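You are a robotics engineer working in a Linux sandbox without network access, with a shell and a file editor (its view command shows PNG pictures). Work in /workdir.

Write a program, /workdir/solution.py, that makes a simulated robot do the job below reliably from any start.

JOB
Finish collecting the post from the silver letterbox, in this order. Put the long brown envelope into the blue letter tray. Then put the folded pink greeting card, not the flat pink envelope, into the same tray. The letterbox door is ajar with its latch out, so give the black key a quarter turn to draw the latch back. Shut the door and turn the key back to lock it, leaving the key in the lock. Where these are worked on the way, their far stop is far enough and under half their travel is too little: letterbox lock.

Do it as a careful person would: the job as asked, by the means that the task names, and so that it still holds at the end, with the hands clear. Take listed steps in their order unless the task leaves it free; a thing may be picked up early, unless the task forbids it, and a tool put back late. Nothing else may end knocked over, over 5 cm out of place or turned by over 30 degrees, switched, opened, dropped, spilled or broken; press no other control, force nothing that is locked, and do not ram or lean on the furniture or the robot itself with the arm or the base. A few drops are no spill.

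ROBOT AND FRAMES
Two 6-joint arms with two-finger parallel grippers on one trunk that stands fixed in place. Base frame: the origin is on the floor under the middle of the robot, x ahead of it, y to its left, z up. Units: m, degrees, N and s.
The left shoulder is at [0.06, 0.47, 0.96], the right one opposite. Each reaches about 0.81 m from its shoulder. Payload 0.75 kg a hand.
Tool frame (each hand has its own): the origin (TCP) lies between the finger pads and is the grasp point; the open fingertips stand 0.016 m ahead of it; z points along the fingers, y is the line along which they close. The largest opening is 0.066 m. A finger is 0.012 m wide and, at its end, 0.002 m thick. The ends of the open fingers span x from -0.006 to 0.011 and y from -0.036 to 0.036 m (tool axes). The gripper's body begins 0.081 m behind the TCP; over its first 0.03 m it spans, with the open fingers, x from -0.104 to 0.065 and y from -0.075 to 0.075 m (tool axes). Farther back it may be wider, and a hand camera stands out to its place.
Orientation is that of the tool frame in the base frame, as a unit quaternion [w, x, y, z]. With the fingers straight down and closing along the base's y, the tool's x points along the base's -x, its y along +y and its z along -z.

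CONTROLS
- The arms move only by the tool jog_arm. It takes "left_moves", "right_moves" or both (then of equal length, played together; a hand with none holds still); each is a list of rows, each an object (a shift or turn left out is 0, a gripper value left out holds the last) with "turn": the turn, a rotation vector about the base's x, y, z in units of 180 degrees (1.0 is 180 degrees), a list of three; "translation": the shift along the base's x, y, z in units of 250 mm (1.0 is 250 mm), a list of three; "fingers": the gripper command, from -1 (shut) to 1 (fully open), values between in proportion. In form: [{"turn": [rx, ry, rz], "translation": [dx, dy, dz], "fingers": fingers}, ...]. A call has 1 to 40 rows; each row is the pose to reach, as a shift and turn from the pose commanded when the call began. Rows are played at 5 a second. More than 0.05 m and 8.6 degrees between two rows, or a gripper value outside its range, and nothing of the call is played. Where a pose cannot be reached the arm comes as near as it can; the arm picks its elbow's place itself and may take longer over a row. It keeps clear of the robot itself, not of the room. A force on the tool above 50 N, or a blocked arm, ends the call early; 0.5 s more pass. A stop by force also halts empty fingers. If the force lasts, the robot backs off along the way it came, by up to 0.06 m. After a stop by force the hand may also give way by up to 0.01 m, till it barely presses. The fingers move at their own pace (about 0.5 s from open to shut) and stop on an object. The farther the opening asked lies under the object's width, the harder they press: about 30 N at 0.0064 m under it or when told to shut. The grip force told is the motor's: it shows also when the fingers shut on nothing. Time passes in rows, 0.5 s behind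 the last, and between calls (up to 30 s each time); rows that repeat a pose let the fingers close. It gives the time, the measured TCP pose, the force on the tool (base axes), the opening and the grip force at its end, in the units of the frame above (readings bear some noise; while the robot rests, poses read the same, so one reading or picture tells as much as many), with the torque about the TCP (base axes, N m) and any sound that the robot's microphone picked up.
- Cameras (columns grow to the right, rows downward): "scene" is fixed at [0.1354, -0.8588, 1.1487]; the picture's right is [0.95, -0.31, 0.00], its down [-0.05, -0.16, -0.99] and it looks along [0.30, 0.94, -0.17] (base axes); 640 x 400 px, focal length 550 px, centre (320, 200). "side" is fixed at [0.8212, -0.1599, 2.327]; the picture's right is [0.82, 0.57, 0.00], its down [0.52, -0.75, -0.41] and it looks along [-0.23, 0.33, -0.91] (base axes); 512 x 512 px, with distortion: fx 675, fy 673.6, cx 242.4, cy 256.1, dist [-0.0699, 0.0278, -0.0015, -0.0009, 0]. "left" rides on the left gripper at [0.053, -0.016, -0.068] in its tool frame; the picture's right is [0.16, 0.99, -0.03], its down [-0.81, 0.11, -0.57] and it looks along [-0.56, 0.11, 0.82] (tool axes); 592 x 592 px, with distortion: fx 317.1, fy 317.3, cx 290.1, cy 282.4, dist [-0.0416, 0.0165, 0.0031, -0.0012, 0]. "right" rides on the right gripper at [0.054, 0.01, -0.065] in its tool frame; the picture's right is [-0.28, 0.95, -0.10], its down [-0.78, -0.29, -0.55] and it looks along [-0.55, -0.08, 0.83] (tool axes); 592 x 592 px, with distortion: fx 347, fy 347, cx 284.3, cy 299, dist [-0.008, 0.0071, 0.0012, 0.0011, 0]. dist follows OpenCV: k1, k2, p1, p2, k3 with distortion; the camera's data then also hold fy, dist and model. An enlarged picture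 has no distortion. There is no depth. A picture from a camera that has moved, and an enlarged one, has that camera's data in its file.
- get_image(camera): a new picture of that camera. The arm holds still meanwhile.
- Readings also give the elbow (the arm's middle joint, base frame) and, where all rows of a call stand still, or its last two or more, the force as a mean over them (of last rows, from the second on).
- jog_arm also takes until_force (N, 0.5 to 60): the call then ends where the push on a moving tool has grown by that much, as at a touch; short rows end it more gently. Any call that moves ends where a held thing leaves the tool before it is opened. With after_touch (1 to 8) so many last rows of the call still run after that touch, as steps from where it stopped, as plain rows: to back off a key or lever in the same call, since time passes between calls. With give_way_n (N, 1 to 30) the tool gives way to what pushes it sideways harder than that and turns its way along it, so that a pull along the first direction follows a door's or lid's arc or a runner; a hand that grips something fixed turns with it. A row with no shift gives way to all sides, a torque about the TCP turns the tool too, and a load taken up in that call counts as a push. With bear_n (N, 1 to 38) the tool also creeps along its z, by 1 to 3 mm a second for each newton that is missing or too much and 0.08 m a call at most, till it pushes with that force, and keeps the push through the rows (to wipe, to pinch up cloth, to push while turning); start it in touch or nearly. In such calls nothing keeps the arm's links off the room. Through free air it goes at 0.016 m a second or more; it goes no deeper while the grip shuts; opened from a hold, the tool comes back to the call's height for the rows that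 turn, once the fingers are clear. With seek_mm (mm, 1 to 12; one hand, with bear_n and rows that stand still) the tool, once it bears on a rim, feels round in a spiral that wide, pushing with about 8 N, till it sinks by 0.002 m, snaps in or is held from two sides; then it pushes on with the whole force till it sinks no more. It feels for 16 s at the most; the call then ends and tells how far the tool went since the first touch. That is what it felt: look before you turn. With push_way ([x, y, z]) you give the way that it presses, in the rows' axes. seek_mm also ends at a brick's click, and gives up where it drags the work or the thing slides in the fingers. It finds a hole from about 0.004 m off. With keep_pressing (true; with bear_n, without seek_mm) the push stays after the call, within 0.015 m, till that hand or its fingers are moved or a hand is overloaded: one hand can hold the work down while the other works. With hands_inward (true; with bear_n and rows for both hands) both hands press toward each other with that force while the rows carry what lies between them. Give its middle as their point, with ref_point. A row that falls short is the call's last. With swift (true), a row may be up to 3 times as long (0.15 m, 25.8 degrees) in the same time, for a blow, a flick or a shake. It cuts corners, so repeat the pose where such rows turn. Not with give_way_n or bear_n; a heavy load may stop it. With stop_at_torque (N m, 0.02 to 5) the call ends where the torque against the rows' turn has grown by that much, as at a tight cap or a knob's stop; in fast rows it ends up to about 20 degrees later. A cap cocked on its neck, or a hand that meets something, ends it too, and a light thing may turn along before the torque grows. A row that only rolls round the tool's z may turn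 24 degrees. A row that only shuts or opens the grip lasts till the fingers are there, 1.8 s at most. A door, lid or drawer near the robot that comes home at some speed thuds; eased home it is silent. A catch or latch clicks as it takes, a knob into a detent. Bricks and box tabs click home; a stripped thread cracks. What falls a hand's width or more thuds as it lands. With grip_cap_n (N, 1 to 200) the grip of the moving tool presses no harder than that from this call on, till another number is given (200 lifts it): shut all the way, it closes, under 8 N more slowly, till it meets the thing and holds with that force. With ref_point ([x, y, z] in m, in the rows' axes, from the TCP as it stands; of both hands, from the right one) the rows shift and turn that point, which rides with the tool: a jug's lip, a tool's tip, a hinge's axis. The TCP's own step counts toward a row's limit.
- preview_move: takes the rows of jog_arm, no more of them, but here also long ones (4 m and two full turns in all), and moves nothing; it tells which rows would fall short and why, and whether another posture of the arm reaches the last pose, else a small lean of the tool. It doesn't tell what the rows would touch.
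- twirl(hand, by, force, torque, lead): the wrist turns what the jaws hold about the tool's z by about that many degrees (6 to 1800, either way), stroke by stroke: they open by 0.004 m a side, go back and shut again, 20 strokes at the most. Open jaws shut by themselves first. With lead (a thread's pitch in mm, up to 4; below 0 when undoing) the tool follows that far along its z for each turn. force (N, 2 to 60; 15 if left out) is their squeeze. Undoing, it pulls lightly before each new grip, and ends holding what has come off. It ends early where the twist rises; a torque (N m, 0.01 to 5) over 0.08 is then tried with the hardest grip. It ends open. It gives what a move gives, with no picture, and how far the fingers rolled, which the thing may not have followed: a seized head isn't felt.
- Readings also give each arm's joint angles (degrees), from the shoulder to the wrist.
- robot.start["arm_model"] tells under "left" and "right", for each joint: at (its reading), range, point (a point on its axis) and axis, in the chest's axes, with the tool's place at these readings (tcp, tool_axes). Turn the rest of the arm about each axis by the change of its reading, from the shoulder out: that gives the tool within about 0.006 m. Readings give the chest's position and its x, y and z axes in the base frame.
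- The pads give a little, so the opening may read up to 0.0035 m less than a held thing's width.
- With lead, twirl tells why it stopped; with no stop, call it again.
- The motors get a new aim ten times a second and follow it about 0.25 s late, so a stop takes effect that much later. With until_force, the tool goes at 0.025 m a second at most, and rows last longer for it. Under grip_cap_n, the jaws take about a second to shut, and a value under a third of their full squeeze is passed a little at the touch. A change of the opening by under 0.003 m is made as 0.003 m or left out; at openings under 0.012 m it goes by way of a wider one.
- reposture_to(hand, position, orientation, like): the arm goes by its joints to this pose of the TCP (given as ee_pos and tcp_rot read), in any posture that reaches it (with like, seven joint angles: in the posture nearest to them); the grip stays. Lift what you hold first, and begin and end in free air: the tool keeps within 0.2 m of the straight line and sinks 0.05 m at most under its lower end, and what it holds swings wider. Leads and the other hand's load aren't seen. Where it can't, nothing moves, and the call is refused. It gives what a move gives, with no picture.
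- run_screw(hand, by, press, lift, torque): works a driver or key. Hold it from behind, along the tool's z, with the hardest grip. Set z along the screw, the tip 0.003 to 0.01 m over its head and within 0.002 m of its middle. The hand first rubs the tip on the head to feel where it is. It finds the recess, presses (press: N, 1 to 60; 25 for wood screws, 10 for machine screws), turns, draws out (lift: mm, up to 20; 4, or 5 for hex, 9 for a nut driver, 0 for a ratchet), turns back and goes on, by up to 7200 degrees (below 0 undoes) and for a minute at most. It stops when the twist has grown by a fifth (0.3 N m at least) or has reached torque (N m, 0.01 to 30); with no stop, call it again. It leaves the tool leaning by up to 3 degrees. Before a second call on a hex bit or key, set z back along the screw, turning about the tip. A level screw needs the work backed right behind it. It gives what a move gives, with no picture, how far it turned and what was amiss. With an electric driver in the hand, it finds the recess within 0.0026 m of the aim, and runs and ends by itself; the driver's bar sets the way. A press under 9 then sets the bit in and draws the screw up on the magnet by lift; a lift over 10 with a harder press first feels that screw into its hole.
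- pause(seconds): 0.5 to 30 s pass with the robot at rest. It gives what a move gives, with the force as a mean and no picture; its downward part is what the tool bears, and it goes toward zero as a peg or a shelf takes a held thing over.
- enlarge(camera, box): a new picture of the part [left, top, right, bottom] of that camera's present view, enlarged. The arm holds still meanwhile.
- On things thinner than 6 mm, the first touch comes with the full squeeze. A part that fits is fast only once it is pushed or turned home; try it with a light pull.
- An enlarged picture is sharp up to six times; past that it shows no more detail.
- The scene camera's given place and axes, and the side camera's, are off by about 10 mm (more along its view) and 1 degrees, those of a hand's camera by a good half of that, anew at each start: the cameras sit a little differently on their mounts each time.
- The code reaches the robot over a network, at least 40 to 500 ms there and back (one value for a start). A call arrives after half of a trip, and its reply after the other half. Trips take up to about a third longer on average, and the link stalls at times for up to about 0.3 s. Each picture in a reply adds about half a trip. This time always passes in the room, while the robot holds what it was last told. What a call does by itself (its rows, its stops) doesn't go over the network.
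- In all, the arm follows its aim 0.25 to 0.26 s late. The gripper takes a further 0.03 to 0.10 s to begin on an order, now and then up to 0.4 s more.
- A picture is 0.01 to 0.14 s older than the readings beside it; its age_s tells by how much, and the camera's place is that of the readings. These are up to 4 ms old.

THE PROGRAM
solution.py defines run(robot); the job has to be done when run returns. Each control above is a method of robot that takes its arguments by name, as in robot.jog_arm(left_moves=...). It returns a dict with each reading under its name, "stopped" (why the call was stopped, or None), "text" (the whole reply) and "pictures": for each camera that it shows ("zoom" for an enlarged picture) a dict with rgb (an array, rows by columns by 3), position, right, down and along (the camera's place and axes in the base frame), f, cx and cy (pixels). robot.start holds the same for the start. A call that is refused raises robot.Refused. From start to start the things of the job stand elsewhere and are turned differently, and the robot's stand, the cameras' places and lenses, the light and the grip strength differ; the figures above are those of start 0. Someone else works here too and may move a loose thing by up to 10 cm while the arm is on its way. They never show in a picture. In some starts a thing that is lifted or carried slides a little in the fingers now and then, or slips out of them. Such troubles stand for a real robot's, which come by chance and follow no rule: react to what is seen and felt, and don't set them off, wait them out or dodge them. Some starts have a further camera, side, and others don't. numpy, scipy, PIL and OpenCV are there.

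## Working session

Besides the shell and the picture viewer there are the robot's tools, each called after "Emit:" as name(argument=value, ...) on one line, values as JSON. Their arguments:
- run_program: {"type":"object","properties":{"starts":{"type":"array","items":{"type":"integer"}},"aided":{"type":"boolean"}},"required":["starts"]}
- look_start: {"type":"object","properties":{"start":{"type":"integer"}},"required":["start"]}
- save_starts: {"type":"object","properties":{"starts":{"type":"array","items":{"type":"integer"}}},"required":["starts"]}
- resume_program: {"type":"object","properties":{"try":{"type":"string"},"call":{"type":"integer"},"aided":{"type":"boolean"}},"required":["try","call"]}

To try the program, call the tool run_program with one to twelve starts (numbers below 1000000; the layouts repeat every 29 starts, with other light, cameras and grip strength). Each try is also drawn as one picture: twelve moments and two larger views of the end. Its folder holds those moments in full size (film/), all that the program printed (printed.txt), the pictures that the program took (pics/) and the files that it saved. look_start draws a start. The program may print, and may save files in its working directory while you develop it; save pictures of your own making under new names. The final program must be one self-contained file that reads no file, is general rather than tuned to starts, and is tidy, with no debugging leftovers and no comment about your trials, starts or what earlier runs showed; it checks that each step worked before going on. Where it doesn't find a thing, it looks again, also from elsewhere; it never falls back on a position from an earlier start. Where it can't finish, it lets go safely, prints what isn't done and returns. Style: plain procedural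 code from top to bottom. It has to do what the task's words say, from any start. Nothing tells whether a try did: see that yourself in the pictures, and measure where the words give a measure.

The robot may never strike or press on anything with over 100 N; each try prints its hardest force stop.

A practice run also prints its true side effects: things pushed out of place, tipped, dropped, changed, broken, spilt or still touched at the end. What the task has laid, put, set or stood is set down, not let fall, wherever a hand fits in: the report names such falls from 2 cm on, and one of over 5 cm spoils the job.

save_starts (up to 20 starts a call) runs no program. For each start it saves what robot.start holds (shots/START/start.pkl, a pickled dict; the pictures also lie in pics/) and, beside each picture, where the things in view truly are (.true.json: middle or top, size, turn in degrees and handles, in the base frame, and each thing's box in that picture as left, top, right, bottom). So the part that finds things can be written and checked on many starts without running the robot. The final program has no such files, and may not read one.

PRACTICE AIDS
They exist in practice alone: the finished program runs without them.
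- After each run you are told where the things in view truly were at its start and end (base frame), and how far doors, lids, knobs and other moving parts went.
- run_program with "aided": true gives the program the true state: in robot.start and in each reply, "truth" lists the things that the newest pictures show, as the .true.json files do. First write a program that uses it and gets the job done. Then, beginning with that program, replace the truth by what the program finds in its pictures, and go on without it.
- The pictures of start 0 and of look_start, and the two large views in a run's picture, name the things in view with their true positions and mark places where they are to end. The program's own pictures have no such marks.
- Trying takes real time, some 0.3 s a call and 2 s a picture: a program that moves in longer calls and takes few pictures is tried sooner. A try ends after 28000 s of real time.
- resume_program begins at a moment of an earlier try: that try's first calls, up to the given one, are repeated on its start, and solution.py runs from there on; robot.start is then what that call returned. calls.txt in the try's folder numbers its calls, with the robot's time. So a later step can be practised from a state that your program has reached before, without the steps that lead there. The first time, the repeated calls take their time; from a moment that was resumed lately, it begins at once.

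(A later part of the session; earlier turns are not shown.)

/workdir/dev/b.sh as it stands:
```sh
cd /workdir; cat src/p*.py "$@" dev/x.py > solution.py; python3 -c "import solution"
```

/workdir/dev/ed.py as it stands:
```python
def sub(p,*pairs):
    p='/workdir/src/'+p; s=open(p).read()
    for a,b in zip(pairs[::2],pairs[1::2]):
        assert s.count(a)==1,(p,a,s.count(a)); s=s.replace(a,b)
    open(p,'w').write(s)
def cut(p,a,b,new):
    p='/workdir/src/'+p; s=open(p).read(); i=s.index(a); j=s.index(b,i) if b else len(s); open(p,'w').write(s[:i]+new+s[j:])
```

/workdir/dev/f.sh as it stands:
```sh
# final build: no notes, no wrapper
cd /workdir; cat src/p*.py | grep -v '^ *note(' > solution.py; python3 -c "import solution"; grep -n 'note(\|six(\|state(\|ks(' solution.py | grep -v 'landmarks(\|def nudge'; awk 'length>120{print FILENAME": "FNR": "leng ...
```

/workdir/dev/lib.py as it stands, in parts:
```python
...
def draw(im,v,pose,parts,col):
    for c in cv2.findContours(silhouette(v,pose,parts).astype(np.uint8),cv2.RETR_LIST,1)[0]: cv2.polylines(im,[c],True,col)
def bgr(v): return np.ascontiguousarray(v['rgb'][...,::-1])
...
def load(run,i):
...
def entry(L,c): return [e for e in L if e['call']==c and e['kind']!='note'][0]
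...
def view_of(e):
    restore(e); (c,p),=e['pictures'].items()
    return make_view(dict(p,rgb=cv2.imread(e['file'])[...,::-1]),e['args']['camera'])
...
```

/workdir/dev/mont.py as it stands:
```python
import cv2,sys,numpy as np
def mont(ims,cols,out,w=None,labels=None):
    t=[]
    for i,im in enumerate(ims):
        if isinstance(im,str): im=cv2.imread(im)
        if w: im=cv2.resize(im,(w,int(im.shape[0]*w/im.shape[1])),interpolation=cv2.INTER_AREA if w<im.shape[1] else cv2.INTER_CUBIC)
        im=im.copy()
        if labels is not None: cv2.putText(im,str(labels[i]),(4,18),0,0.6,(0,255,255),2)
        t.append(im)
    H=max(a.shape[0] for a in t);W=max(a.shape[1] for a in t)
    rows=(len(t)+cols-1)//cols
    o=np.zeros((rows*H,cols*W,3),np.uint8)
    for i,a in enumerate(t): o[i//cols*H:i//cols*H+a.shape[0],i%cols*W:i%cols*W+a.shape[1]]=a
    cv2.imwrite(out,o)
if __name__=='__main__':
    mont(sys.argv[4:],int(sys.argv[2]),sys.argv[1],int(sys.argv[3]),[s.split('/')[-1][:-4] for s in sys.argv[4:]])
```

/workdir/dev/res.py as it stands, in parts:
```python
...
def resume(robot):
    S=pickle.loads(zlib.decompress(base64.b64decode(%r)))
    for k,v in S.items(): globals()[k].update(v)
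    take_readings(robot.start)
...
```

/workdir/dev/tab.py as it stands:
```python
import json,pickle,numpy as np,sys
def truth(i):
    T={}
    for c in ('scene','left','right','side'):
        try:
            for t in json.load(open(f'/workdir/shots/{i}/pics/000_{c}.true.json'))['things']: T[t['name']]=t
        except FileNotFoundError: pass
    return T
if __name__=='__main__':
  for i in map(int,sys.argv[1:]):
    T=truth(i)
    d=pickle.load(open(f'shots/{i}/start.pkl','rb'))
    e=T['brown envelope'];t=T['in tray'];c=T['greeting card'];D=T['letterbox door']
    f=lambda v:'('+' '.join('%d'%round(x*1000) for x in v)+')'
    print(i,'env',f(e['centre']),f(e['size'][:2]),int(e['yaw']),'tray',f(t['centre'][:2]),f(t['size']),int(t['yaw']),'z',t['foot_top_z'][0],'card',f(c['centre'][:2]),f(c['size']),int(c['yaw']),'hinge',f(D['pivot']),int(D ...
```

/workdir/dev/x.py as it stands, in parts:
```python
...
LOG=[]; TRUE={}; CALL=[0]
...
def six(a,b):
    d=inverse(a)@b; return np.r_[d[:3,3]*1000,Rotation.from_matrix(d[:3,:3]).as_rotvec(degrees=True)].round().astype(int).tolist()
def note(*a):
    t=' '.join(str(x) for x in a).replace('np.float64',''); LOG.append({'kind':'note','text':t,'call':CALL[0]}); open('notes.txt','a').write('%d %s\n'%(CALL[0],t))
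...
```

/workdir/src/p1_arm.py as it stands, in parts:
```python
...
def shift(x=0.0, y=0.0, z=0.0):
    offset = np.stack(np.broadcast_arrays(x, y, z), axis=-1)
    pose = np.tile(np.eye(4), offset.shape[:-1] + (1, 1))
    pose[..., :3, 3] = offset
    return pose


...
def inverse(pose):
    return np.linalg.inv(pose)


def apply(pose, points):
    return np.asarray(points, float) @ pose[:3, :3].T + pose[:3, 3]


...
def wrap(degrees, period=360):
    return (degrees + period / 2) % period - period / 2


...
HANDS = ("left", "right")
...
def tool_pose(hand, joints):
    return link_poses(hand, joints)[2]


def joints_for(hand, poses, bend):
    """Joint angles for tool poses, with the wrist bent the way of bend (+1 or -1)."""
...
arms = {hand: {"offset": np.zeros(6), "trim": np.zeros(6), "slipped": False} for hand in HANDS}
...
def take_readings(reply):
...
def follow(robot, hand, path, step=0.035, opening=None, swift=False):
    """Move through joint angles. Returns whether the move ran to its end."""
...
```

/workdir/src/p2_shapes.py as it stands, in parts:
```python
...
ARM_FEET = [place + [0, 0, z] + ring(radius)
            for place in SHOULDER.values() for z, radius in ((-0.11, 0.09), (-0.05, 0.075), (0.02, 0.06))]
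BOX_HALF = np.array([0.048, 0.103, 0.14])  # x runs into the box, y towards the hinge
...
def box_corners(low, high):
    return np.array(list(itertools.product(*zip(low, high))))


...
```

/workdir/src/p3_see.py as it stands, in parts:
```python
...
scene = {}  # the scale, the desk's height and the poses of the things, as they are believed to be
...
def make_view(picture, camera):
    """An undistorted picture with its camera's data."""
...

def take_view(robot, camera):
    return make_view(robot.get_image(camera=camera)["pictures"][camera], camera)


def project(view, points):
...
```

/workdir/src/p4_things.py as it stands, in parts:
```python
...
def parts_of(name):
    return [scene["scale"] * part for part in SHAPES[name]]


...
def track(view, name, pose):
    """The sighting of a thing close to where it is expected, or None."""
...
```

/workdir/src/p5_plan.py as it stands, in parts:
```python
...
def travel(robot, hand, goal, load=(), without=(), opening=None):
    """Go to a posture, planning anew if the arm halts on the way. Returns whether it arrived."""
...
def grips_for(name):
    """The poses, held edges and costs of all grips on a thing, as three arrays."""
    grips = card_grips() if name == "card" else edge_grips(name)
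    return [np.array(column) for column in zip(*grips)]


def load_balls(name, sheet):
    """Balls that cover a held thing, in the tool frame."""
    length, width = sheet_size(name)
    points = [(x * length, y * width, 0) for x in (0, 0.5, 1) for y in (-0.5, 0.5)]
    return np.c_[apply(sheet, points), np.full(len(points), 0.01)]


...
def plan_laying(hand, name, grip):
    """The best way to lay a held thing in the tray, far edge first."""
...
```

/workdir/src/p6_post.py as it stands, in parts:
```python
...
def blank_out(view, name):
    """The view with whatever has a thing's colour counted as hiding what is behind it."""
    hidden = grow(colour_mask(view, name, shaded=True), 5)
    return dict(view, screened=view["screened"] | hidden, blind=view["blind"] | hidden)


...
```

View /workdir/tmp/m.png

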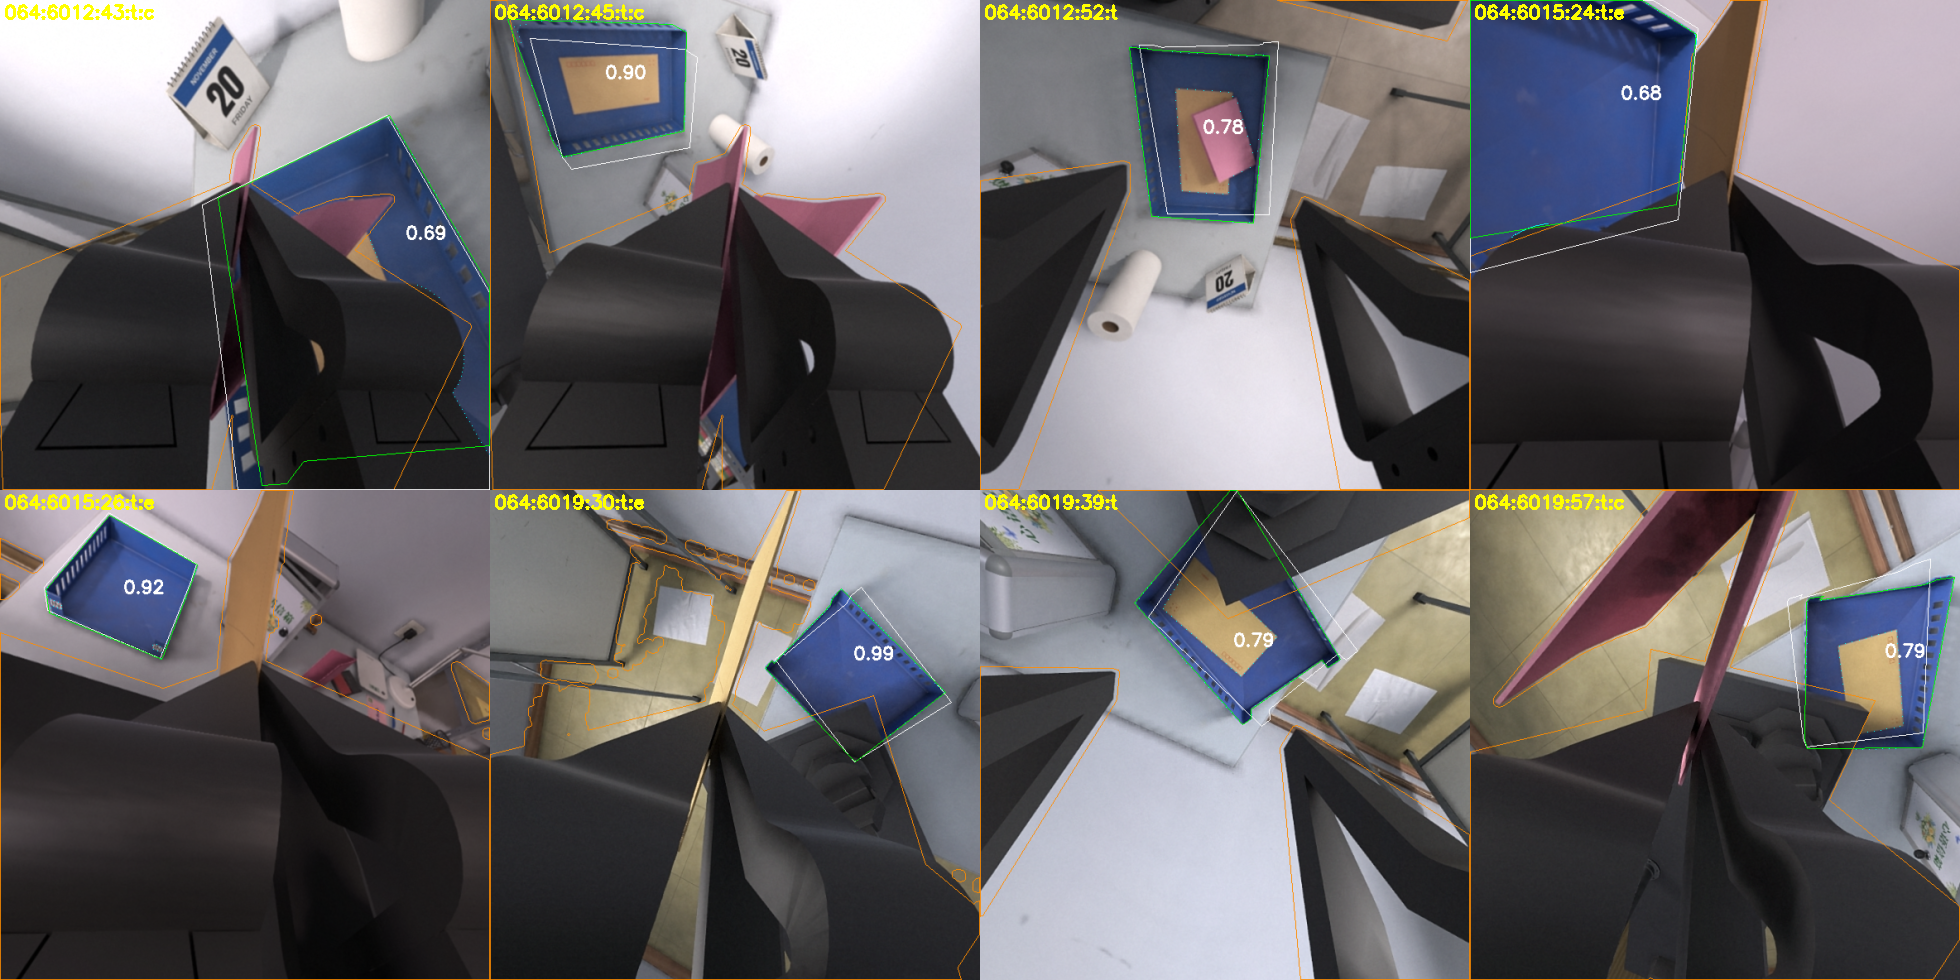

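```bash
cd /workdir && cat > dev/a63.py <<'E'
# picture's own camera pose versus the last readings
from lib import *
def given(p):
    g=shift(*p['position']); g[:3,:3]=Rotation.from_matrix(np.transpose([p['right'],p['down'],p['along']])).as_matrix(); return g
A=[]
for run in sys.argv[1:]:
  for d in sorted(glob.glob(f'/workdir/runs/{run}_start*')):
    i=int(d.split('start')[-1]); L=load(run,i); take_readings(L[0]['reply'])
    M={h:inverse(tool_pose(h,arms[h]['read']))@given(L[0]['pictures'][h]) for h in HANDS}
    for e in L:
        if e['kind']=='get_image' and e['args']['camera'] in HANDS:
            h=e['args']['camera']; r=e['arms'][h]['read']; p=e['pictures'][h]
            q=joints_for(h,given(p)@inverse(M[h]),np.sign(r[4])); dq=wrap(q-r); A.append(np.abs(dq).max())
            chi=[x['text'] for x in L if x['kind']=='note' and x['call']==e['call'] and x['text'].startswith('chi')]
            if np.abs(dq).max()>0.7 or (i,e['call']) in((6012,45),(6019,30),(6019,57),(6012,43)): print(run,i,e['call'],h,r.round(),dq,p.get('age_s'),chi[:1],e['arms'][h]['offset'])
print(len(A),np.percentile(A,[50,90,99]).round(2).tolist())
E
python3 dev/a63.py 063 064 | head -40
```

```text
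063 6005 51 left [  57.  -33.   59.   16.  115. -134.] [ 1.1 -0.1  0.2 -0.9 -0.3  0.3] 0.039 ['chi4'] [-0.3  0.1  0.1  1.2 -0.1  0.7]
063 6006 50 left [101.  -6.  69. -21. 116. -46.] [-0.5  0.1 -0.4  0.8  0.3 -0. ] 0.091 ['chi2'] [-0.2 -0.3 -0.1  0.3 -0.   4.5]
063 6009 65 right [ 47. -47.  92. -17. 116. -98.] [-0.9 -0.   0.   0.5 -0.1 -0.5] 0.122 ['chi3'] [ 0.2 -0.  -0.1 -1.2 -0.1 -2.8]
063 6011 51 left [-68.  27.  27. -11. 117. -25.] [-0.   0.3 -0.7 -0.1  0.5 -0.1] 0.036 [] [-0.7  0.  -0.1  3.3  1.  -1.8]
064 6012 43 left [-49.  13. 133.  94.  58.  84.] [-0.   0.1  0.1 -0.   0.1  0. ] 0.049 ['chi71'] [-1.   0.1  0.4  1.9 -2.3 -0.7]
064 6012 45 left [-48. -51.  81.  29. 118.  60.] [-179.8    9.8   -0.   -94.9   34.4  102.2] 0.05 ['chi78'] [-1.   0.1  0.4  1.9 -2.3 -0.7]
064 6016 27 left [  13.  -58.   76.  -35.  120. -165.] [-179.8   30.2   -0.1  107.    29.   -91.6] 0.022 ['chi8'] [ 0.4 -0.   0.1 -2.5 -1.7 -1.1]
064 6016 73 left [  6. -68.  71. -25. 120. -62.] [-180.    54.4    0.1  109.5   38.4  -83.1] 0.049 ['chi5'] [ 0.3  0.4  0.  -2.4 -1.6 -1.1]
064 6019 30 left [  98.  -22.   56.    1.  122. -130.] [ 0.1 -0.1  0.2 -0.5 -0.1  0.1] 0.046 ['chi117'] [-0.3  0.3 -0.5 -1.1 -3.6  0.4]
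064 6019 57 left [ 105.  -26.   75.   13.  120. -150.] [-0.   0.1 -0.1  0.2 -0.  -0.2] 0.027 ['chi111'] [-0.1  0.2 -0.4 -1.3 -3.7  0.9]
599 [0.21, 0.39, 0.72]
```

```bash
cd /workdir && cat > dev/a64.py <<'E'
from lib import *
ims=[]
for i,c in ((6019,30),(6012,45)):
    L=load('064',i); e=entry(L,c); v=view_of(e); im=bgr(v)
    draw(im,v,scene['tray'],parts_of('tray'),(255,255,255)); draw(im,v,scene['box'],[scene['scale']*box_corners(-BOX_HALF,BOX_HALF)],(0,0,255)); draw(im,v,np.eye(4),ARM_FEET,(0,255,255)); ims.append(im)
    for k in range(c-4,c+3):
        x=entry(L,k); print(i,k,x['kind'],x['args'],x['arms']['left']['read'],x['reply'].get('t'))
mont(ims,2,'tmp/m.png',700)
E
python3 dev/a64.py
```

```text
6019 26 jog_arm {'left_moves': 24} [  84.7  -22.9   71.1  -31.6  101.2 -113.4] 71.4
6019 27 get_image {'camera': 'left'} [  84.9   12.6  111.2  -31.8  101.  -113.4] None
6019 28 jog_arm {'left_moves': 40} [  84.9   12.6  111.2  -31.8  101.  -113.4] 81.4
6019 29 jog_arm {'left_moves': 39} [  91.7  -44.4   44.1  -15.5  111.3 -121.7] 90.2
6019 30 get_image {'camera': 'left'} [  97.8  -21.6   55.9    1.4  121.7 -130. ] None
6019 31 jog_arm {'left_moves': 40} [  97.8  -21.6   55.9    1.4  121.7 -130. ] 100.3
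6019 32 jog_arm {'left_moves': 39} [  94.4  -44.4   48.   -16.9  109.5 -120.8] 109.2
6012 41 jog_arm {'left_moves': 40} [-57.1  52.2  45.4   2.   46.1 127.2] 91.9
6012 42 jog_arm {'left_moves': 24} [-51.7   0.4  85.   64.2  54.1  98.4] 97.5
6012 43 get_image {'camera': 'left'} [-49.3  12.6 132.9  94.3  57.9  84.3] None
6012 44 jog_arm {'left_moves': 32} [-49.3  12.6 132.9  94.3  57.9  84.3] 105.5
6012 45 get_image {'camera': 'left'} [-48.2 -50.7  81.3  28.8 118.1  59.7] None
6012 46 jog_arm {'left_moves': 31} [-48.2 -50.7  81.3  28.8 118.1  59.7] 113.2
6012 47 get_image {'camera': 'left'} [-48.9  11.  136.7  92.7  59.7  81.7] None
```

View /workdir/tmp/m.png

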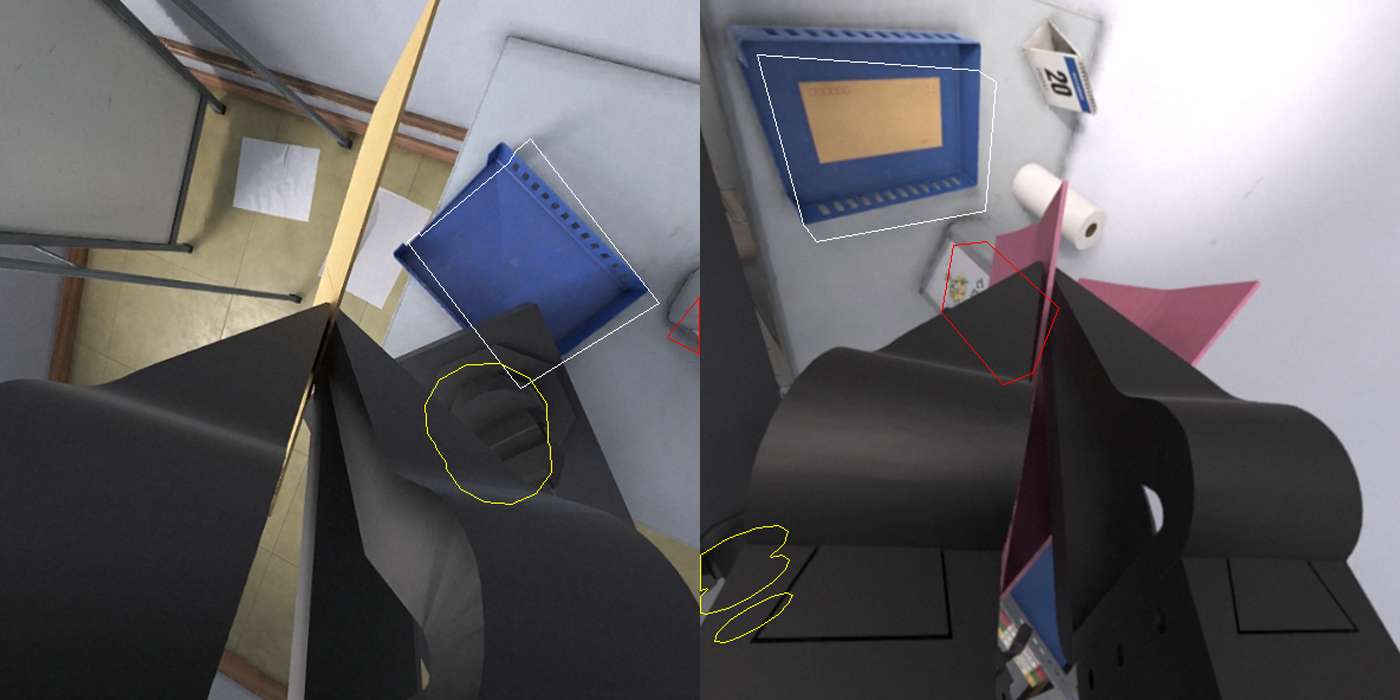

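```bash
cd /workdir && cat dev/res.py; cat > dev/e23.py <<'E'
def run(robot):
    resume(robot); h='left'
    def shot(tag):
        r=robot.get_image(camera=h); v=blank_out(make_view(r['pictures'][h],h),'envelope'); t=track(v,'tray',scene['tray'])
        note(tag,arms[h]['read'].round(1).tolist(),r['pictures'][h]['age_s'],t and (round(t['agreement'],2),six(scene['tray'],t['pose'])))
    for k in range(3):
        shot('still'); take_readings(robot.pause(seconds=0.53+0.02*k))
    j=arms[h]['joints'].copy()
    for d in ([-5,0,0,0,0,0],[0,0,0,8,0,0],[0,0,0,-8,0,0],[0,0,0,0,-6,0],[0,0,15,0,0,0],[0,10,0,0,0,0],[0,0,0,0,0,-15],[0]*6):
        follow(robot,h,[j+d]); shot(str(d))
E
python3 dev/res.py 064 6019 29 dev/e23.py
```

```text
# build solution.py that resumes with the program's state: python3 dev/res.py run start call extra.py
from lib import *
import base64,zlib,subprocess
run,i,c,extra=sys.argv[1],int(sys.argv[2]),int(sys.argv[3]),sys.argv[4]
L=load(run,i); e=entry(L,c+1); ov={}
for h in HANDS:
    v=view_of([x for x in L if x['kind']=='get_image' and x['args']['camera']==h][2 if len([x for x in L if x['kind']=='get_image' and x['args']['camera']==h])>2 else 1])
    restore(e); v['opening']=0.066; place_view(v); ov[h]={k:v[k] for k in('camera','screened','tool','pose','lens')}
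S={k:e[k] for k in('scene','mounts','casts','key','belief','arms')}; S['open_views']=ov
open('/workdir/tmp/state.py','w').write('''
import pickle,zlib,base64
def resume(robot):
    S=pickle.loads(zlib.decompress(base64.b64decode(%r)))
    for k,v in S.items(): globals()[k].update(v)
    take_readings(robot.start)
'''%base64.b64encode(zlib.compress(pickle.dumps(S))))
subprocess.run(['sh','/workdir/dev/b.sh','tmp/state.py',extra])
```

Emit:
resume_program(try="064_start6019", call=29)

```text
start 6019: the program ran to its end; ended at 115 s after 22 calls; force stops 0; side effects: letter is still touched; picture: runs/065_start6019/film.png
truly, at the start (base frame, m): brown envelope middle [0.462, 0.457, 0.961], turned -47.0 degrees; in tray middle [0.18, 0.657, 0.712], turned -161.0 degrees; greeting card middle [0.444, 0.121, 0.751], turned -46.0 degrees; letterbox lock middle [0.438, 0.324, 0.817], turned to 0.0 degrees (shut 0.0, open 90.0); letterbox door middle [0.412, 0.383, 0.812], turned to 25.0 degrees (shut 0.0, open 112.0); black key middle [0.421, 0.327, 0.817], turned 18.0 degrees; letterbox middle [0.474, 0.43, 0.82], turned -47.0 degrees
truly, at the end (base frame, m): brown envelope middle [-0.002, 0.717, 1.228], turned 132.0 degrees; in tray middle [0.18, 0.657, 0.712], turned -161.0 degrees; greeting card middle [0.444, 0.121, 0.751], turned -46.0 degrees; letterbox lock middle [0.438, 0.324, 0.817], turned to 0.0 degrees (shut 0.0, open 90.0); letterbox door middle [0.412, 0.383, 0.812], turned to 25.0 degrees (shut 0.0, open 112.0)
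truly, parts that move: letterbox lock turns from 0 (shut) to 90 (open) degrees: 0 at the start, 0 to 0 on the way, 0 at the end; letterbox door turns from 0 (shut) to 112 (open) degrees: 25 at the start, 25 to 25 on the way, 25 at the end
```

```bash
cd /workdir && cat $(ls -dt runs/* | head -1)/notes.txt | tr -d '()'; sh dev/f.sh
```

```text
1 still [97.8, -21.6, 56.0, 1.4, 121.8, -130.0] 0.046 0.97, [13, 16, 6, 0, 0, 6]
3 still [98.7, -21.5, 56.0, 0.5, 121.8, -129.9] 0.031 0.99, [-7, -2, 6, 0, 0, 0]
5 still [98.7, -21.5, 56.0, 0.5, 121.8, -129.9] 0.03 0.99, [-7, -2, 6, 0, 0, 0]
8 [-5, 0, 0, 0, 0, 0] [93.7, -21.3, 55.9, 0.7, 121.8, -130.1] 0.038 0.99, [-6, 0, 6, 0, 0, 0]
10 [0, 0, 0, 8, 0, 0] [97.7, -21.6, 56.0, 8.9, 122.1, -130.2] 0.03 0.99, [-8, -3, 4, 0, 0, 0]
12 [0, 0, 0, -8, 0, 0] [98.6, -21.8, 56.2, -7.2, 121.0, -130.2] 0.025 0.99, [-6, -1, 5, 0, 0, 0]
14 [0, 0, 0, 0, -6, 0] [97.9, -21.2, 54.9, 1.1, 116.6, -130.0] 0.034 0.99, [-8, 0, 5, 0, 0, 0]
16 [0, 0, 15, 0, 0, 0] [98.9, -21.4, 70.2, 0.5, 122.1, -130.1] 0.02 0.98, [-3, -1, 5, -1, 0, 0]
18 [0, 10, 0, 0, 0, 0] [99.1, -11.8, 56.4, 0.4, 121.6, -129.3] 0.028 0.98, [-6, 2, 5, 0, -1, 0]
20 [0, 0, 0, 0, 0, -15] [98.5, -21.3, 55.7, 0.7, 122.0, -144.6] 0.014 0.99, [-8, -1, 4, 0, 0, 0]
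22 [0, 0, 0, 0, 0, 0] [99.2, -21.7, 56.4, 0.1, 121.3, -129.9] 0.033 0.99, [-6, -1, 5, 0, 0, 0]
1768 solution.py
```

```bash
cd /workdir && python3 - <<'E'
import sys; sys.path.insert(0,'dev')
from ed import *
if 'robot.pause' not in open('src/p3_see.py').read():
    sub('p3_see.py','''def take_view(robot, camera):
''','''def take_view(robot, camera):
    if camera in HANDS:  # let the arm come to rest
        take_readings(robot.pause(seconds=0.5))
''')
E
sh dev/b.sh
```

```text
(no output)
```

Emit:
run_program(starts=[6024,6025,6026,6027,6028,6029,6030,6031,6032,6033,6034,6035])

```text
start 6024: the program ran to its end; ended at 354 s after 157 calls; force stops 0; side effects: none; picture: runs/066_start6024/film.png
truly, at the start (base frame, m): brown envelope middle [0.637, -0.042, 0.94], turned -94.0 degrees; in tray middle [0.528, 0.304, 0.701], turned 33.0 degrees; greeting card middle [0.39, -0.176, 0.739], turned -9.0 degrees; letterbox lock middle [0.528, -0.112, 0.802], turned to 0.0 degrees (shut 0.0, open 90.0); letterbox door middle [0.552, -0.055, 0.798], turned to 25.0 degrees (shut 0.0, open 112.0); black key middle [0.519, -0.098, 0.802], turned -29.0 degrees; letterbox middle [0.626, -0.068, 0.805], turned -94.0 degrees
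truly, at the end (base frame, m): brown envelope middle [0.558, 0.281, 0.675], turned -38.0 degrees; in tray middle [0.528, 0.304, 0.701], turned 33.0 degrees; greeting card middle [0.521, 0.262, 0.701], turned -8.0 degrees; letterbox lock middle [0.596, -0.126, 0.802], turned to 0.0 degrees (shut 0.0, open 90.0); letterbox door middle [0.591, -0.064, 0.798], turned to 0.1 degrees (shut 0.0, open 112.0)
truly, parts that move: letterbox lock turns from 0 (shut) to 90 (open) degrees: 0 at the start, 0 to 90 on the way, 0 at the end; letterbox door turns from 0 (shut) to 112 (open) degrees: 25 at the start, -0 to 25 on the way, 0.1 at the end; cabinet door turns from 0 (shut) to 115 (open) degrees: 0 at the start, 0 to 0 on the way, 0 at the end

start 6025: the program ran to its end; ended at 261 s after 123 calls; force stops 0; side effects: greeting card was dropped, not set down; greeting card was let fall 45 cm into its place; picture: runs/066_start6025/film.png
truly, at the start (base frame, m): brown envelope middle [0.684, -0.396, 1.074], turned -96.0 degrees; in tray middle [0.562, -0.038, 0.799], turned -47.0 degrees; greeting card middle [0.424, -0.786, 0.844], turned -17.0 degrees; letterbox lock middle [0.556, -0.474, 0.916], turned to 0.0 degrees (shut 0.0, open 90.0); letterbox door middle [0.586, -0.41, 0.91], turned to 25.0 degrees (shut 0.0, open 112.0); black key middle [0.546, -0.459, 0.915], turned -31.0 degrees; pen pot middle [0.403, -0.618, 0.814], turned 42.0 degrees; letterbox middle [0.67, -0.427, 0.919], turned -96.0 degrees
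truly, at the end (base frame, m): brown envelope middle [0.59, -0.024, 0.77], turned 17.0 degrees; in tray middle [0.562, -0.038, 0.799], turned -47.0 degrees; greeting card middle [0.641, -0.033, 0.8], turned 129.0 degrees; letterbox lock middle [0.632, -0.496, 0.916], turned to 0.0 degrees (shut 0.0, open 90.0); letterbox door middle [0.629, -0.425, 0.91], turned to -0.0 degrees (shut 0.0, open 112.0); black key middle [0.616, -0.487, 0.915], turned -3.0 degrees
truly, parts that move: letterbox lock turns from 0 (shut) to 90 (open) degrees: 0 at the start, 0 to 90 on the way, 0 at the end; letterbox door turns from 0 (shut) to 112 (open) degrees: 25 at the start, -0 to 25 on the way, -0 at the end

start 6026: the program ran to its end; ended at 228 s after 123 calls; force stops 0; side effects: none; picture: runs/066_start6026/film.png
truly, at the start (base frame, m): brown envelope middle [0.667, 0.157, 1.08], turned -89.0 degrees; in tray middle [0.421, 0.373, 0.801], turned 6.0 degrees; greeting card middle [0.302, -0.191, 0.846], turned 77.0 degrees; letterbox lock middle [0.548, 0.061, 0.919], turned to 0.0 degrees (shut 0.0, open 90.0); letterbox door middle [0.57, 0.13, 0.914], turned to 25.0 degrees (shut 0.0, open 112.0); black key middle [0.536, 0.076, 0.919], turned -24.0 degrees
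truly, at the end (base frame, m): brown envelope middle [0.416, 0.341, 0.771], turned -100.0 degrees; in tray middle [0.421, 0.373, 0.801], turned 6.0 degrees; greeting card middle [0.423, 0.355, 0.802], turned 78.0 degrees; letterbox lock middle [0.629, 0.048, 0.919], turned to 0.0 degrees (shut 0.0, open 90.0); letterbox door middle [0.617, 0.119, 0.914], turned to 0.2 degrees (shut 0.0, open 112.0)
truly, parts that move: letterbox lock turns from 0 (shut) to 90 (open) degrees: 0 at the start, 0 to 90 on the way, 0 at the end; letterbox door turns from 0 (shut) to 112 (open) degrees: 25 at the start, -0 to 25 on the way, 0.2 at the end

start 6027: the program ran to its end; ended at 332 s after 151 calls; force stops 0; side effects: none; picture: runs/066_start6027/film.png
truly, at the start (base frame, m): brown envelope middle [0.664, -0.078, 0.95], turned -92.0 degrees; in tray middle [0.525, 0.284, 0.706], turned 85.0 degrees; greeting card middle [0.304, -0.286, 0.745], turned 95.0 degrees; letterbox lock middle [0.555, -0.154, 0.809], turned to 0.0 degrees (shut 0.0, open 90.0); letterbox door middle [0.578, -0.095, 0.805], turned to 25.0 degrees (shut 0.0, open 112.0); black key middle [0.546, -0.14, 0.809], turned -27.0 degrees
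truly, at the end (base frame, m): brown envelope middle [0.565, 0.283, 0.679], turned -5.0 degrees; in tray middle [0.525, 0.284, 0.706], turned 85.0 degrees; greeting card middle [0.566, 0.279, 0.706], turned 91.0 degrees; letterbox lock middle [0.625, -0.168, 0.809], turned to 0.0 degrees (shut 0.0, open 90.0); letterbox door middle [0.618, -0.106, 0.805], turned to 0.0 degrees (shut 0.0, open 112.0)
truly, parts that move: letterbox lock turns from 0 (shut) to 90 (open) degrees: 0 at the start, 0 to 90 on the way, 0 at the end; letterbox door turns from 0 (shut) to 112 (open) degrees: 25 at the start, -0 to 25 on the way, 0 at the end; cabinet door turns from 0 (shut) to 115 (open) degrees: 0 at the start, 0 to 0 on the way, 0 at the end

start 6028: the program ran to its end; ended at 268 s after 139 calls; force stops 0; side effects: none; picture: runs/066_start6028/film.png
truly, at the start (base frame, m): brown envelope middle [0.67, -0.081, 0.939], turned -85.0 degrees; in tray middle [0.582, 0.216, 0.696], turned -152.0 degrees; greeting card middle [0.446, -0.282, 0.735], turned 81.0 degrees; letterbox lock middle [0.572, -0.168, 0.799], turned to 0.0 degrees (shut 0.0, open 90.0); letterbox door middle [0.587, -0.108, 0.795], turned to 25.0 degrees (shut 0.0, open 112.0); black key middle [0.561, -0.157, 0.799], turned -20.0 degrees
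truly, at the end (base frame, m): brown envelope middle [0.582, 0.175, 0.67], turned -81.0 degrees; in tray middle [0.582, 0.216, 0.696], turned -152.0 degrees; greeting card middle [0.574, 0.205, 0.697], turned 8.0 degrees; letterbox lock middle [0.643, -0.172, 0.799], turned to 0.1 degrees (shut 0.0, open 90.0); letterbox door middle [0.626, -0.112, 0.795], turned to 0.0 degrees (shut 0.0, open 112.0)
truly, parts that move: letterbox lock turns from 0 (shut) to 90 (open) degrees: 0 at the start, 0 to 90 on the way, 0.1 at the end; letterbox door turns from 0 (shut) to 112 (open) degrees: 25 at the start, -0 to 25 on the way, 0 at the end

start 6029: the program ran to its end; ended at 230 s after 118 calls; force stops 0; side effects: none; picture: runs/066_start6029/film.png
truly, at the start (base frame, m): brown envelope middle [0.636, -0.134, 0.948], turned -93.0 degrees; in tray middle [0.516, 0.169, 0.702], turned 178.0 degrees; greeting card middle [0.369, -0.207, 0.741], turned 25.0 degrees; letterbox lock middle [0.525, -0.207, 0.806], turned to 0.0 degrees (shut 0.0, open 90.0); letterbox door middle [0.549, -0.149, 0.801], turned to 25.0 degrees (shut 0.0, open 112.0); black key middle [0.515, -0.194, 0.806], turned -28.0 degrees; letterbox middle [0.625, -0.161, 0.809], turned -93.0 degrees
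truly, at the end (base frame, m): brown envelope middle [0.519, 0.161, 0.675], turned -105.0 degrees; in tray middle [0.516, 0.169, 0.702], turned 178.0 degrees; greeting card middle [0.48, 0.172, 0.702], turned 92.0 degrees; letterbox lock middle [0.594, -0.223, 0.806], turned to 0.0 degrees (shut 0.0, open 90.0); letterbox door middle [0.589, -0.16, 0.801], turned to 0.0 degrees (shut 0.0, open 112.0)
truly, parts that move: letterbox lock turns from 0 (shut) to 90 (open) degrees: 0 at the start, 0 to 90 on the way, 0 at the end; letterbox door turns from 0 (shut) to 112 (open) degrees: 25 at the start, -0 to 25 on the way, 0 at the end

start 6030: the program ran to its end; ended at 310 s after 155 calls; force stops 0; side effects: none; picture: runs/066_start6030/film.png
truly, at the start (base frame, m): brown envelope middle [0.448, 0.499, 0.957], turned -46.0 degrees; in tray middle [0.153, 0.638, 0.71], turned 79.0 degrees; greeting card middle [0.492, 0.233, 0.75], turned 78.0 degrees; letterbox lock middle [0.426, 0.368, 0.815], turned to 0.0 degrees (shut 0.0, open 90.0); letterbox door middle [0.4, 0.425, 0.81], turned to 25.0 degrees (shut 0.0, open 112.0); black key middle [0.41, 0.37, 0.815], turned 19.0 degrees; letterbox middle [0.46, 0.473, 0.818], turned -46.0 degrees; kitchen roll middle [0.478, 0.655, 0.781], turned -168.0 degrees
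truly, at the end (base frame, m): brown envelope middle [0.12, 0.675, 0.684], turned 173.0 degrees; in tray middle [0.153, 0.638, 0.71], turned 79.0 degrees; greeting card middle [0.138, 0.596, 0.711], turned -13.0 degrees; letterbox lock middle [0.49, 0.405, 0.815], turned to 0.0 degrees (shut 0.0, open 90.0); letterbox door middle [0.44, 0.444, 0.81], turned to -0.0 degrees (shut 0.0, open 112.0)
truly, parts that move: letterbox lock turns from 0 (shut) to 90 (open) degrees: 0 at the start, 0 to 90 on the way, 0 at the end; letterbox door turns from 0 (shut) to 112 (open) degrees: 25 at the start, -0 to 25 on the way, -0 at the end; letter scale tare button slides from 0 (shut) to 2 (open) mm: -0 at the start, -0 to -0 on the way, -0 at the end

start 6031: the program ran to its end; ended at 359 s after 155 calls; force stops 0; side effects: none; picture: runs/066_start6031/film.png
truly, at the start (base frame, m): brown envelope middle [0.621, -0.248, 1.051], turned -135.0 degrees; in tray middle [0.657, 0.212, 0.779], turned -4.0 degrees; greeting card middle [0.335, -0.13, 0.823], turned -111.0 degrees; letterbox lock middle [0.474, -0.228, 0.894], turned to 0.0 degrees (shut 0.0, open 90.0); letterbox door middle [0.537, -0.197, 0.889], turned to 25.0 degrees (shut 0.0, open 112.0); black key middle [0.476, -0.209, 0.894], turned -70.0 degrees; letterbox middle [0.59, -0.263, 0.898], turned -135.0 degrees
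truly, at the end (base frame, m): brown envelope middle [0.666, 0.236, 0.749], turned 57.0 degrees; in tray middle [0.657, 0.212, 0.779], turned -4.0 degrees; greeting card middle [0.642, 0.171, 0.78], turned -13.0 degrees; letterbox door middle [0.558, -0.233, 0.889], turned to -0.0 degrees (shut 0.0, open 112.0); black key middle [0.508, -0.271, 0.894], turned -42.0 degrees
truly, parts that move: letterbox lock turns from 0 (shut) to 90 (open) degrees: 0 at the start, 0 to 90 on the way, 0.3 at the end; letterbox door turns from 0 (shut) to 112 (open) degrees: 25 at the start, -0 to 25 on the way, -0 at the end

start 6032: the program ran to its end; ended at 223 s after 116 calls; force stops 0; side effects: none; picture: runs/066_start6032/film.png
truly, at the start (base frame, m): brown envelope middle [0.563, 0.387, 0.968], turned -44.0 degrees; in tray middle [0.408, 0.649, 0.718], turned 127.0 degrees; greeting card middle [0.487, 0.051, 0.758], turned 110.0 degrees; letterbox lock middle [0.546, 0.252, 0.824], turned to 0.0 degrees (shut 0.0, open 90.0); letterbox door middle [0.517, 0.31, 0.819], turned to 25.0 degrees (shut 0.0, open 112.0); black key middle [0.529, 0.254, 0.824], turned 21.0 degrees; letterbox middle [0.577, 0.36, 0.827], turned -44.0 degrees
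truly, at the end (base frame, m): brown envelope middle [0.44, 0.663, 0.691], turned 34.0 degrees; in tray middle [0.408, 0.649, 0.718], turned 127.0 degrees; greeting card middle [0.419, 0.667, 0.718], turned -47.0 degrees; letterbox lock middle [0.601, 0.296, 0.824], turned to 0.0 degrees (shut 0.0, open 90.0); letterbox door middle [0.548, 0.333, 0.819], turned to 0.0 degrees (shut 0.0, open 112.0)
truly, parts that move: letterbox lock turns from 0 (shut) to 90 (open) degrees: 0 at the start, 0 to 90 on the way, 0 at the end; letterbox door turns from 0 (shut) to 112 (open) degrees: 25 at the start, -0 to 25 on the way, 0 at the end

start 6033: the program ran to its end; ended at 346 s after 146 calls; force stops 0; side effects: none; picture: runs/066_start6033/film.png
truly, at the start (base frame, m): brown envelope middle [0.663, -0.139, 1.042], turned -96.0 degrees; in tray middle [0.472, 0.233, 0.773], turned 60.0 degrees; greeting card middle [0.384, -0.302, 0.817], turned -13.0 degrees; letterbox lock middle [0.538, -0.216, 0.887], turned to 0.0 degrees (shut 0.0, open 90.0); letterbox door middle [0.567, -0.153, 0.882], turned to 25.0 degrees (shut 0.0, open 112.0); black key middle [0.528, -0.2, 0.887], turned -31.0 degrees
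truly, at the end (base frame, m): brown envelope middle [0.518, 0.242, 0.744], turned -27.0 degrees; in tray middle [0.472, 0.233, 0.773], turned 60.0 degrees; greeting card middle [0.469, 0.206, 0.774], turned 38.0 degrees; letterbox lock middle [0.616, -0.237, 0.887], turned to 0.1 degrees (shut 0.0, open 90.0); letterbox door middle [0.614, -0.168, 0.882], turned to 0.1 degrees (shut 0.0, open 112.0)
truly, parts that move: letterbox lock turns from 0 (shut) to 90 (open) degrees: 0 at the start, 0 to 90 on the way, 0.1 at the end; letterbox door turns from 0 (shut) to 112 (open) degrees: 25 at the start, -0 to 25 on the way, 0.1 at the end

start 6034: the program ran to its end; ended at 292 s after 129 calls; force stops 0; side effects: brown envelope was let fall 2 cm into its place; picture: runs/066_start6034/film.png
truly, at the start (base frame, m): brown envelope middle [0.435, 0.487, 0.975], turned -48.0 degrees; in tray middle [0.148, 0.662, 0.725], turned 143.0 degrees; greeting card middle [0.309, 0.054, 0.765], turned -91.0 degrees; letterbox lock middle [0.408, 0.354, 0.831], turned to 0.0 degrees (shut 0.0, open 90.0); letterbox door middle [0.383, 0.413, 0.826], turned to 25.0 degrees (shut 0.0, open 112.0); black key middle [0.391, 0.357, 0.831], turned 17.0 degrees; letterbox middle [0.446, 0.459, 0.834], turned -48.0 degrees
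truly, at the end (base frame, m): brown envelope middle [0.151, 0.608, 0.698], turned -128.0 degrees; in tray middle [0.149, 0.663, 0.725], turned 143.0 degrees; greeting card middle [0.138, 0.623, 0.725], turned 165.0 degrees; letterbox lock middle [0.466, 0.388, 0.831], turned to 0.0 degrees (shut 0.0, open 90.0); letterbox door middle [0.417, 0.43, 0.826], turned to -0.0 degrees (shut 0.0, open 112.0); letterbox middle [0.448, 0.46, 0.834], turned -46.0 degrees; black key middle [0.45, 0.383, 0.831], turned 46.0 degrees
truly, parts that move: letterbox lock turns from 0 (shut) to 90 (open) degrees: 0 at the start, 0 to 90 on the way, 0 at the end; letterbox door turns from 0 (shut) to 112 (open) degrees: 25 at the start, -0 to 25 on the way, -0 at the end

start 6035: the program ran to its end; ended at 263 s after 139 calls; force stops 0; side effects: none; picture: runs/066_start6035/film.png
truly, at the start (base frame, m): brown envelope middle [0.361, 0.642, 1.054], turned -41.0 degrees; in tray middle [0.08, 0.86, 0.785], turned 129.0 degrees; greeting card middle [0.458, 0.184, 0.828], turned -38.0 degrees; letterbox lock middle [0.353, 0.496, 0.899], turned to 0.0 degrees (shut 0.0, open 90.0); letterbox door middle [0.318, 0.556, 0.894], turned to 25.0 degrees (shut 0.0, open 112.0); black key middle [0.335, 0.496, 0.899], turned 24.0 degrees; letterbox middle [0.378, 0.614, 0.902], turned -41.0 degrees
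truly, at the end (base frame, m): brown envelope middle [0.101, 0.869, 0.756], turned 23.0 degrees; in tray middle [0.08, 0.86, 0.785], turned 129.0 degrees; greeting card middle [0.088, 0.881, 0.785], turned -41.0 degrees; letterbox lock middle [0.415, 0.543, 0.899], turned to 0.0 degrees (shut 0.0, open 90.0); letterbox door middle [0.355, 0.578, 0.894], turned to 0.0 degrees (shut 0.0, open 112.0); black key middle [0.398, 0.534, 0.899], turned 53.0 degrees; letterbox middle [0.382, 0.615, 0.902], turned -36.0 degrees
truly, parts that move: letterbox lock turns from 0 (shut) to 90 (open) degrees: 0 at the start, 0 to 90 on the way, 0 at the end; letterbox door turns from 0 (shut) to 112 (open) degrees: 25 at the start, -0 to 25 on the way, 0 at the end; letter scale tare button slides from 0 (shut) to 2 (open) mm: -0 at the start, -0 to -0 on the way, -0 at the end; top drawer slides from 0 (shut) to 393 (open) mm: 0 at the start, 0 to 0 on the way, 0 at the end
```

```bash
cd /workdir && python3 dev/g.py 066 | sed 's/LNone DNone//'; sh dev/f.sh
```

```text
6024/21  16El 40Cr 65Cl 94P 110K 138K  
6025/22  16Er 45Cr 60STOP(slip) 60A 81K 103K  
6026/23  16El 39Cl 73K 102K  
6027/24  16El 39Cr 65Cl 103K 131K  
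6028/25  16El 39Cr 66Cl 103K 122K  
6029/26  16El 39Cl 67A 76K 98K  
6030/27  34El 65Cl 98P 112K 135K  
6031/28  16Er 40El 56A 67Cl 112K 135K  
6032/0  16El 38Cl 74K 96K  
6033/1  16chi32 16El 39Cr 65Cl 103K 126K  
6034/2  22El 45Cl 71P 86K 109K  
6035/3  16El 39Cl 67P 73A 79A 79REF 90K 103A 117K  
1770 solution.py
```

```bash
cd /workdir; awk '$1>=45 && $1<=68' runs/066_start6025/notes.txt | grep -v 'chi' | tr -d "()'" | cut -c1-230; python3 - <<'E'
import sys; sys.path.insert(0,'dev')
from lib import *
L=load('066',6025); ims=[]
for k in range(48,66):
    x=entry(L,k); r=x['reply']
    if x['kind']=='get_image': ims.append(cv2.imread(x['file'])); print(k,'img')
    else: print(k,x['kind'],list(x['args'].values())[:1],x['arms']['right']['read'].round(),r.get('t'),r.get('right_grip_width'),r.get('right_grip_force'),r.get('right_ee_pos'))
mont(ims,len(ims),'tmp/m.png',420)
E
```

```text
45 track tray 0.98, 0.93, [3, 2, 2, 0, -1, 0]
45 in tray 0.18 1.0
45 pick card right 64 0.1
48 track card 0.93, 0.93, [-1, 5, 3, 1, 0, 0]
51 track card 0.86, 0.86, [1, 4, 2, 1, 0, 0]
52 ~1/2
52 ~2/57
53 ~2/1
58 shows 4992
58 lay 0.1
60 STOP stopped in row 26 right hand: the held thing left the tool; the commanded pose is now the measured one
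60 heard: thud
60 ASTRAY [  23.   22.   60. -128.  -30.   31.] [  33.   27.   71. -150.  -40.   18.] []
67 group [f, si, 0.99, f, ri, 0.99]
48 img
49 jog_arm [1] [-37.  31.  46.  -1. 103. 130.] 101.3 0.066 0.1 [0.4535, -0.7714, 1.0608]
50 pause [0.5] [-37.  30.  47.  -1. 103. 130.] 102.6 0.066 0.0 [0.4534, -0.7713, 1.061]
51 img
52 jog_arm [6] [-37.  30.  47.  -1. 103. 130.] 105.2 0.042 0.0 [0.4519, -0.7708, 0.9768]
53 jog_arm [4] [-37.  28.  66.  -1.  85. 130.] 106.8 0.042 0.0 [0.4521, -0.7714, 0.9211]
54 jog_arm [3] [-37.  30.  74.  -1.  76. 130.] 108.2 0.001 29.8 [0.4528, -0.7712, 0.9205]
55 jog_arm [3] [-37.  30.  74.  -1.  76. 130.] 109.7 0.0012 12.6 [0.4529, -0.7711, 0.9205]
56 jog_arm [7] [-37.  30.  74.  -1.  76. 130.] 112.0 0.0012 10.1 [0.4511, -0.7696, 1.0172]
57 pause [0.5] [-37.  28.  59.  -1.  93. 130.] 113.3 0.0012 10.2 [0.4511, -0.7697, 1.0175]
58 img
59 jog_arm [40] [-37.  28.  59.  -1.  93. 130.] 123.2 0.001 10.6 [0.6327, -0.4859, 1.464]
60 jog_arm [37] [  4.  15.  47. -90.  15.  67.] 129.7 0.0 23.2 [0.6205, -0.1403, 1.2113]
61 reposture_to ['right'] [  24.   22.   60. -129.  -30.   32.] 130.7 0.0 23.6 [0.6205, -0.1403, 1.2114]
62 jog_arm [40] [  24.   22.   60. -129.  -30.   32.] 139.7 0.0656 0.1 [0.5288, -0.2463, 1.1727]
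63 jog_arm [2] [  7.  32.  36.  55. 101.  74.] 141.1 0.0656 0.1 [0.505, -0.2459, 1.1769]
64 pause [0.5] [  7.  35.  35.  66. 109.  76.] 142.4 0.0656 0.1 [0.5051, -0.2459, 1.177]
65 img
```

View /workdir/tmp/m.png

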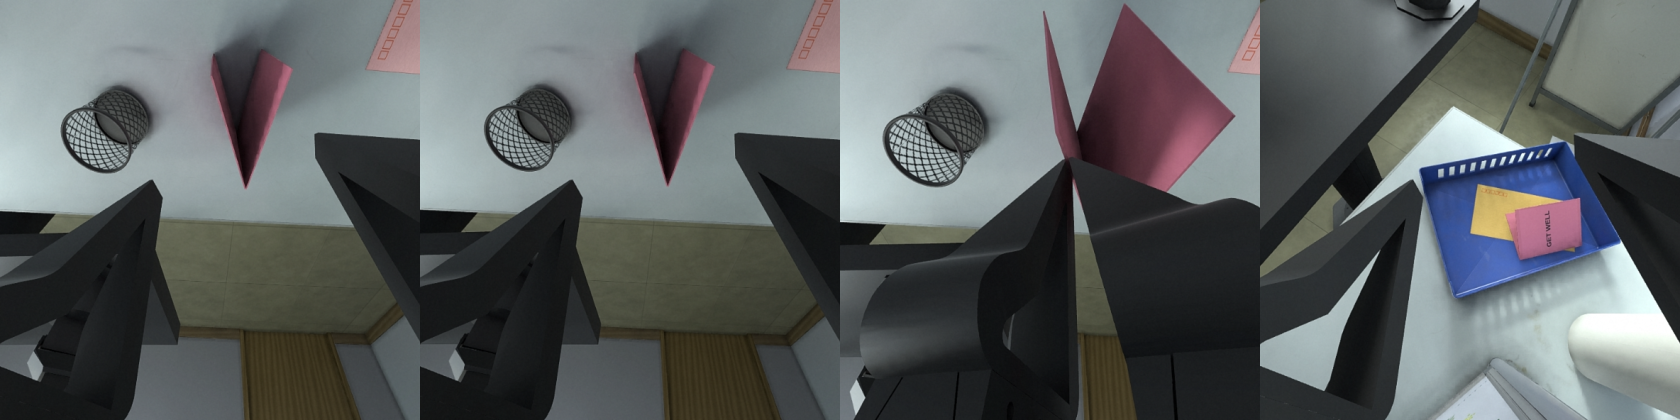

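```bash
cd /workdir; cat > dev/e24.py <<'E'
def run(robot):
    resume(robot); h='right'; name='card'; grip=64
    _play=play
    def rel(tag):
        T=TRUE.get('greeting card')
        note(tag,arms[h]['read'].round().tolist(),'w%.1f'%(1000*arms[h]['opening']),LOG[-1].get('reply',{}).get('right_grip_force'),T and (1000*apply(inverse(arms[h]['pose']),T['centre'])).round().tolist())
    def chunked(robot,hand,commands,opening,**o):
        cuts=[0,40]+list(range(46,len(commands),6))+[len(commands)]
        for a,b in zip(cuts,cuts[1:]):
            ok=_play(robot,hand,commands[a:b],opening,**o); rel(b)
            if not ok: return False
        return True
    globals()['play']=chunked
    load=load_balls(name,grips_for(name)[1][grip]); plan=plan_laying(h,name,grip)
    travel(robot,h,plan['joints'][0],load,(name,))
E
python3 dev/res.py 066 6025 57 dev/e24.py
```

```text
(no output)
```

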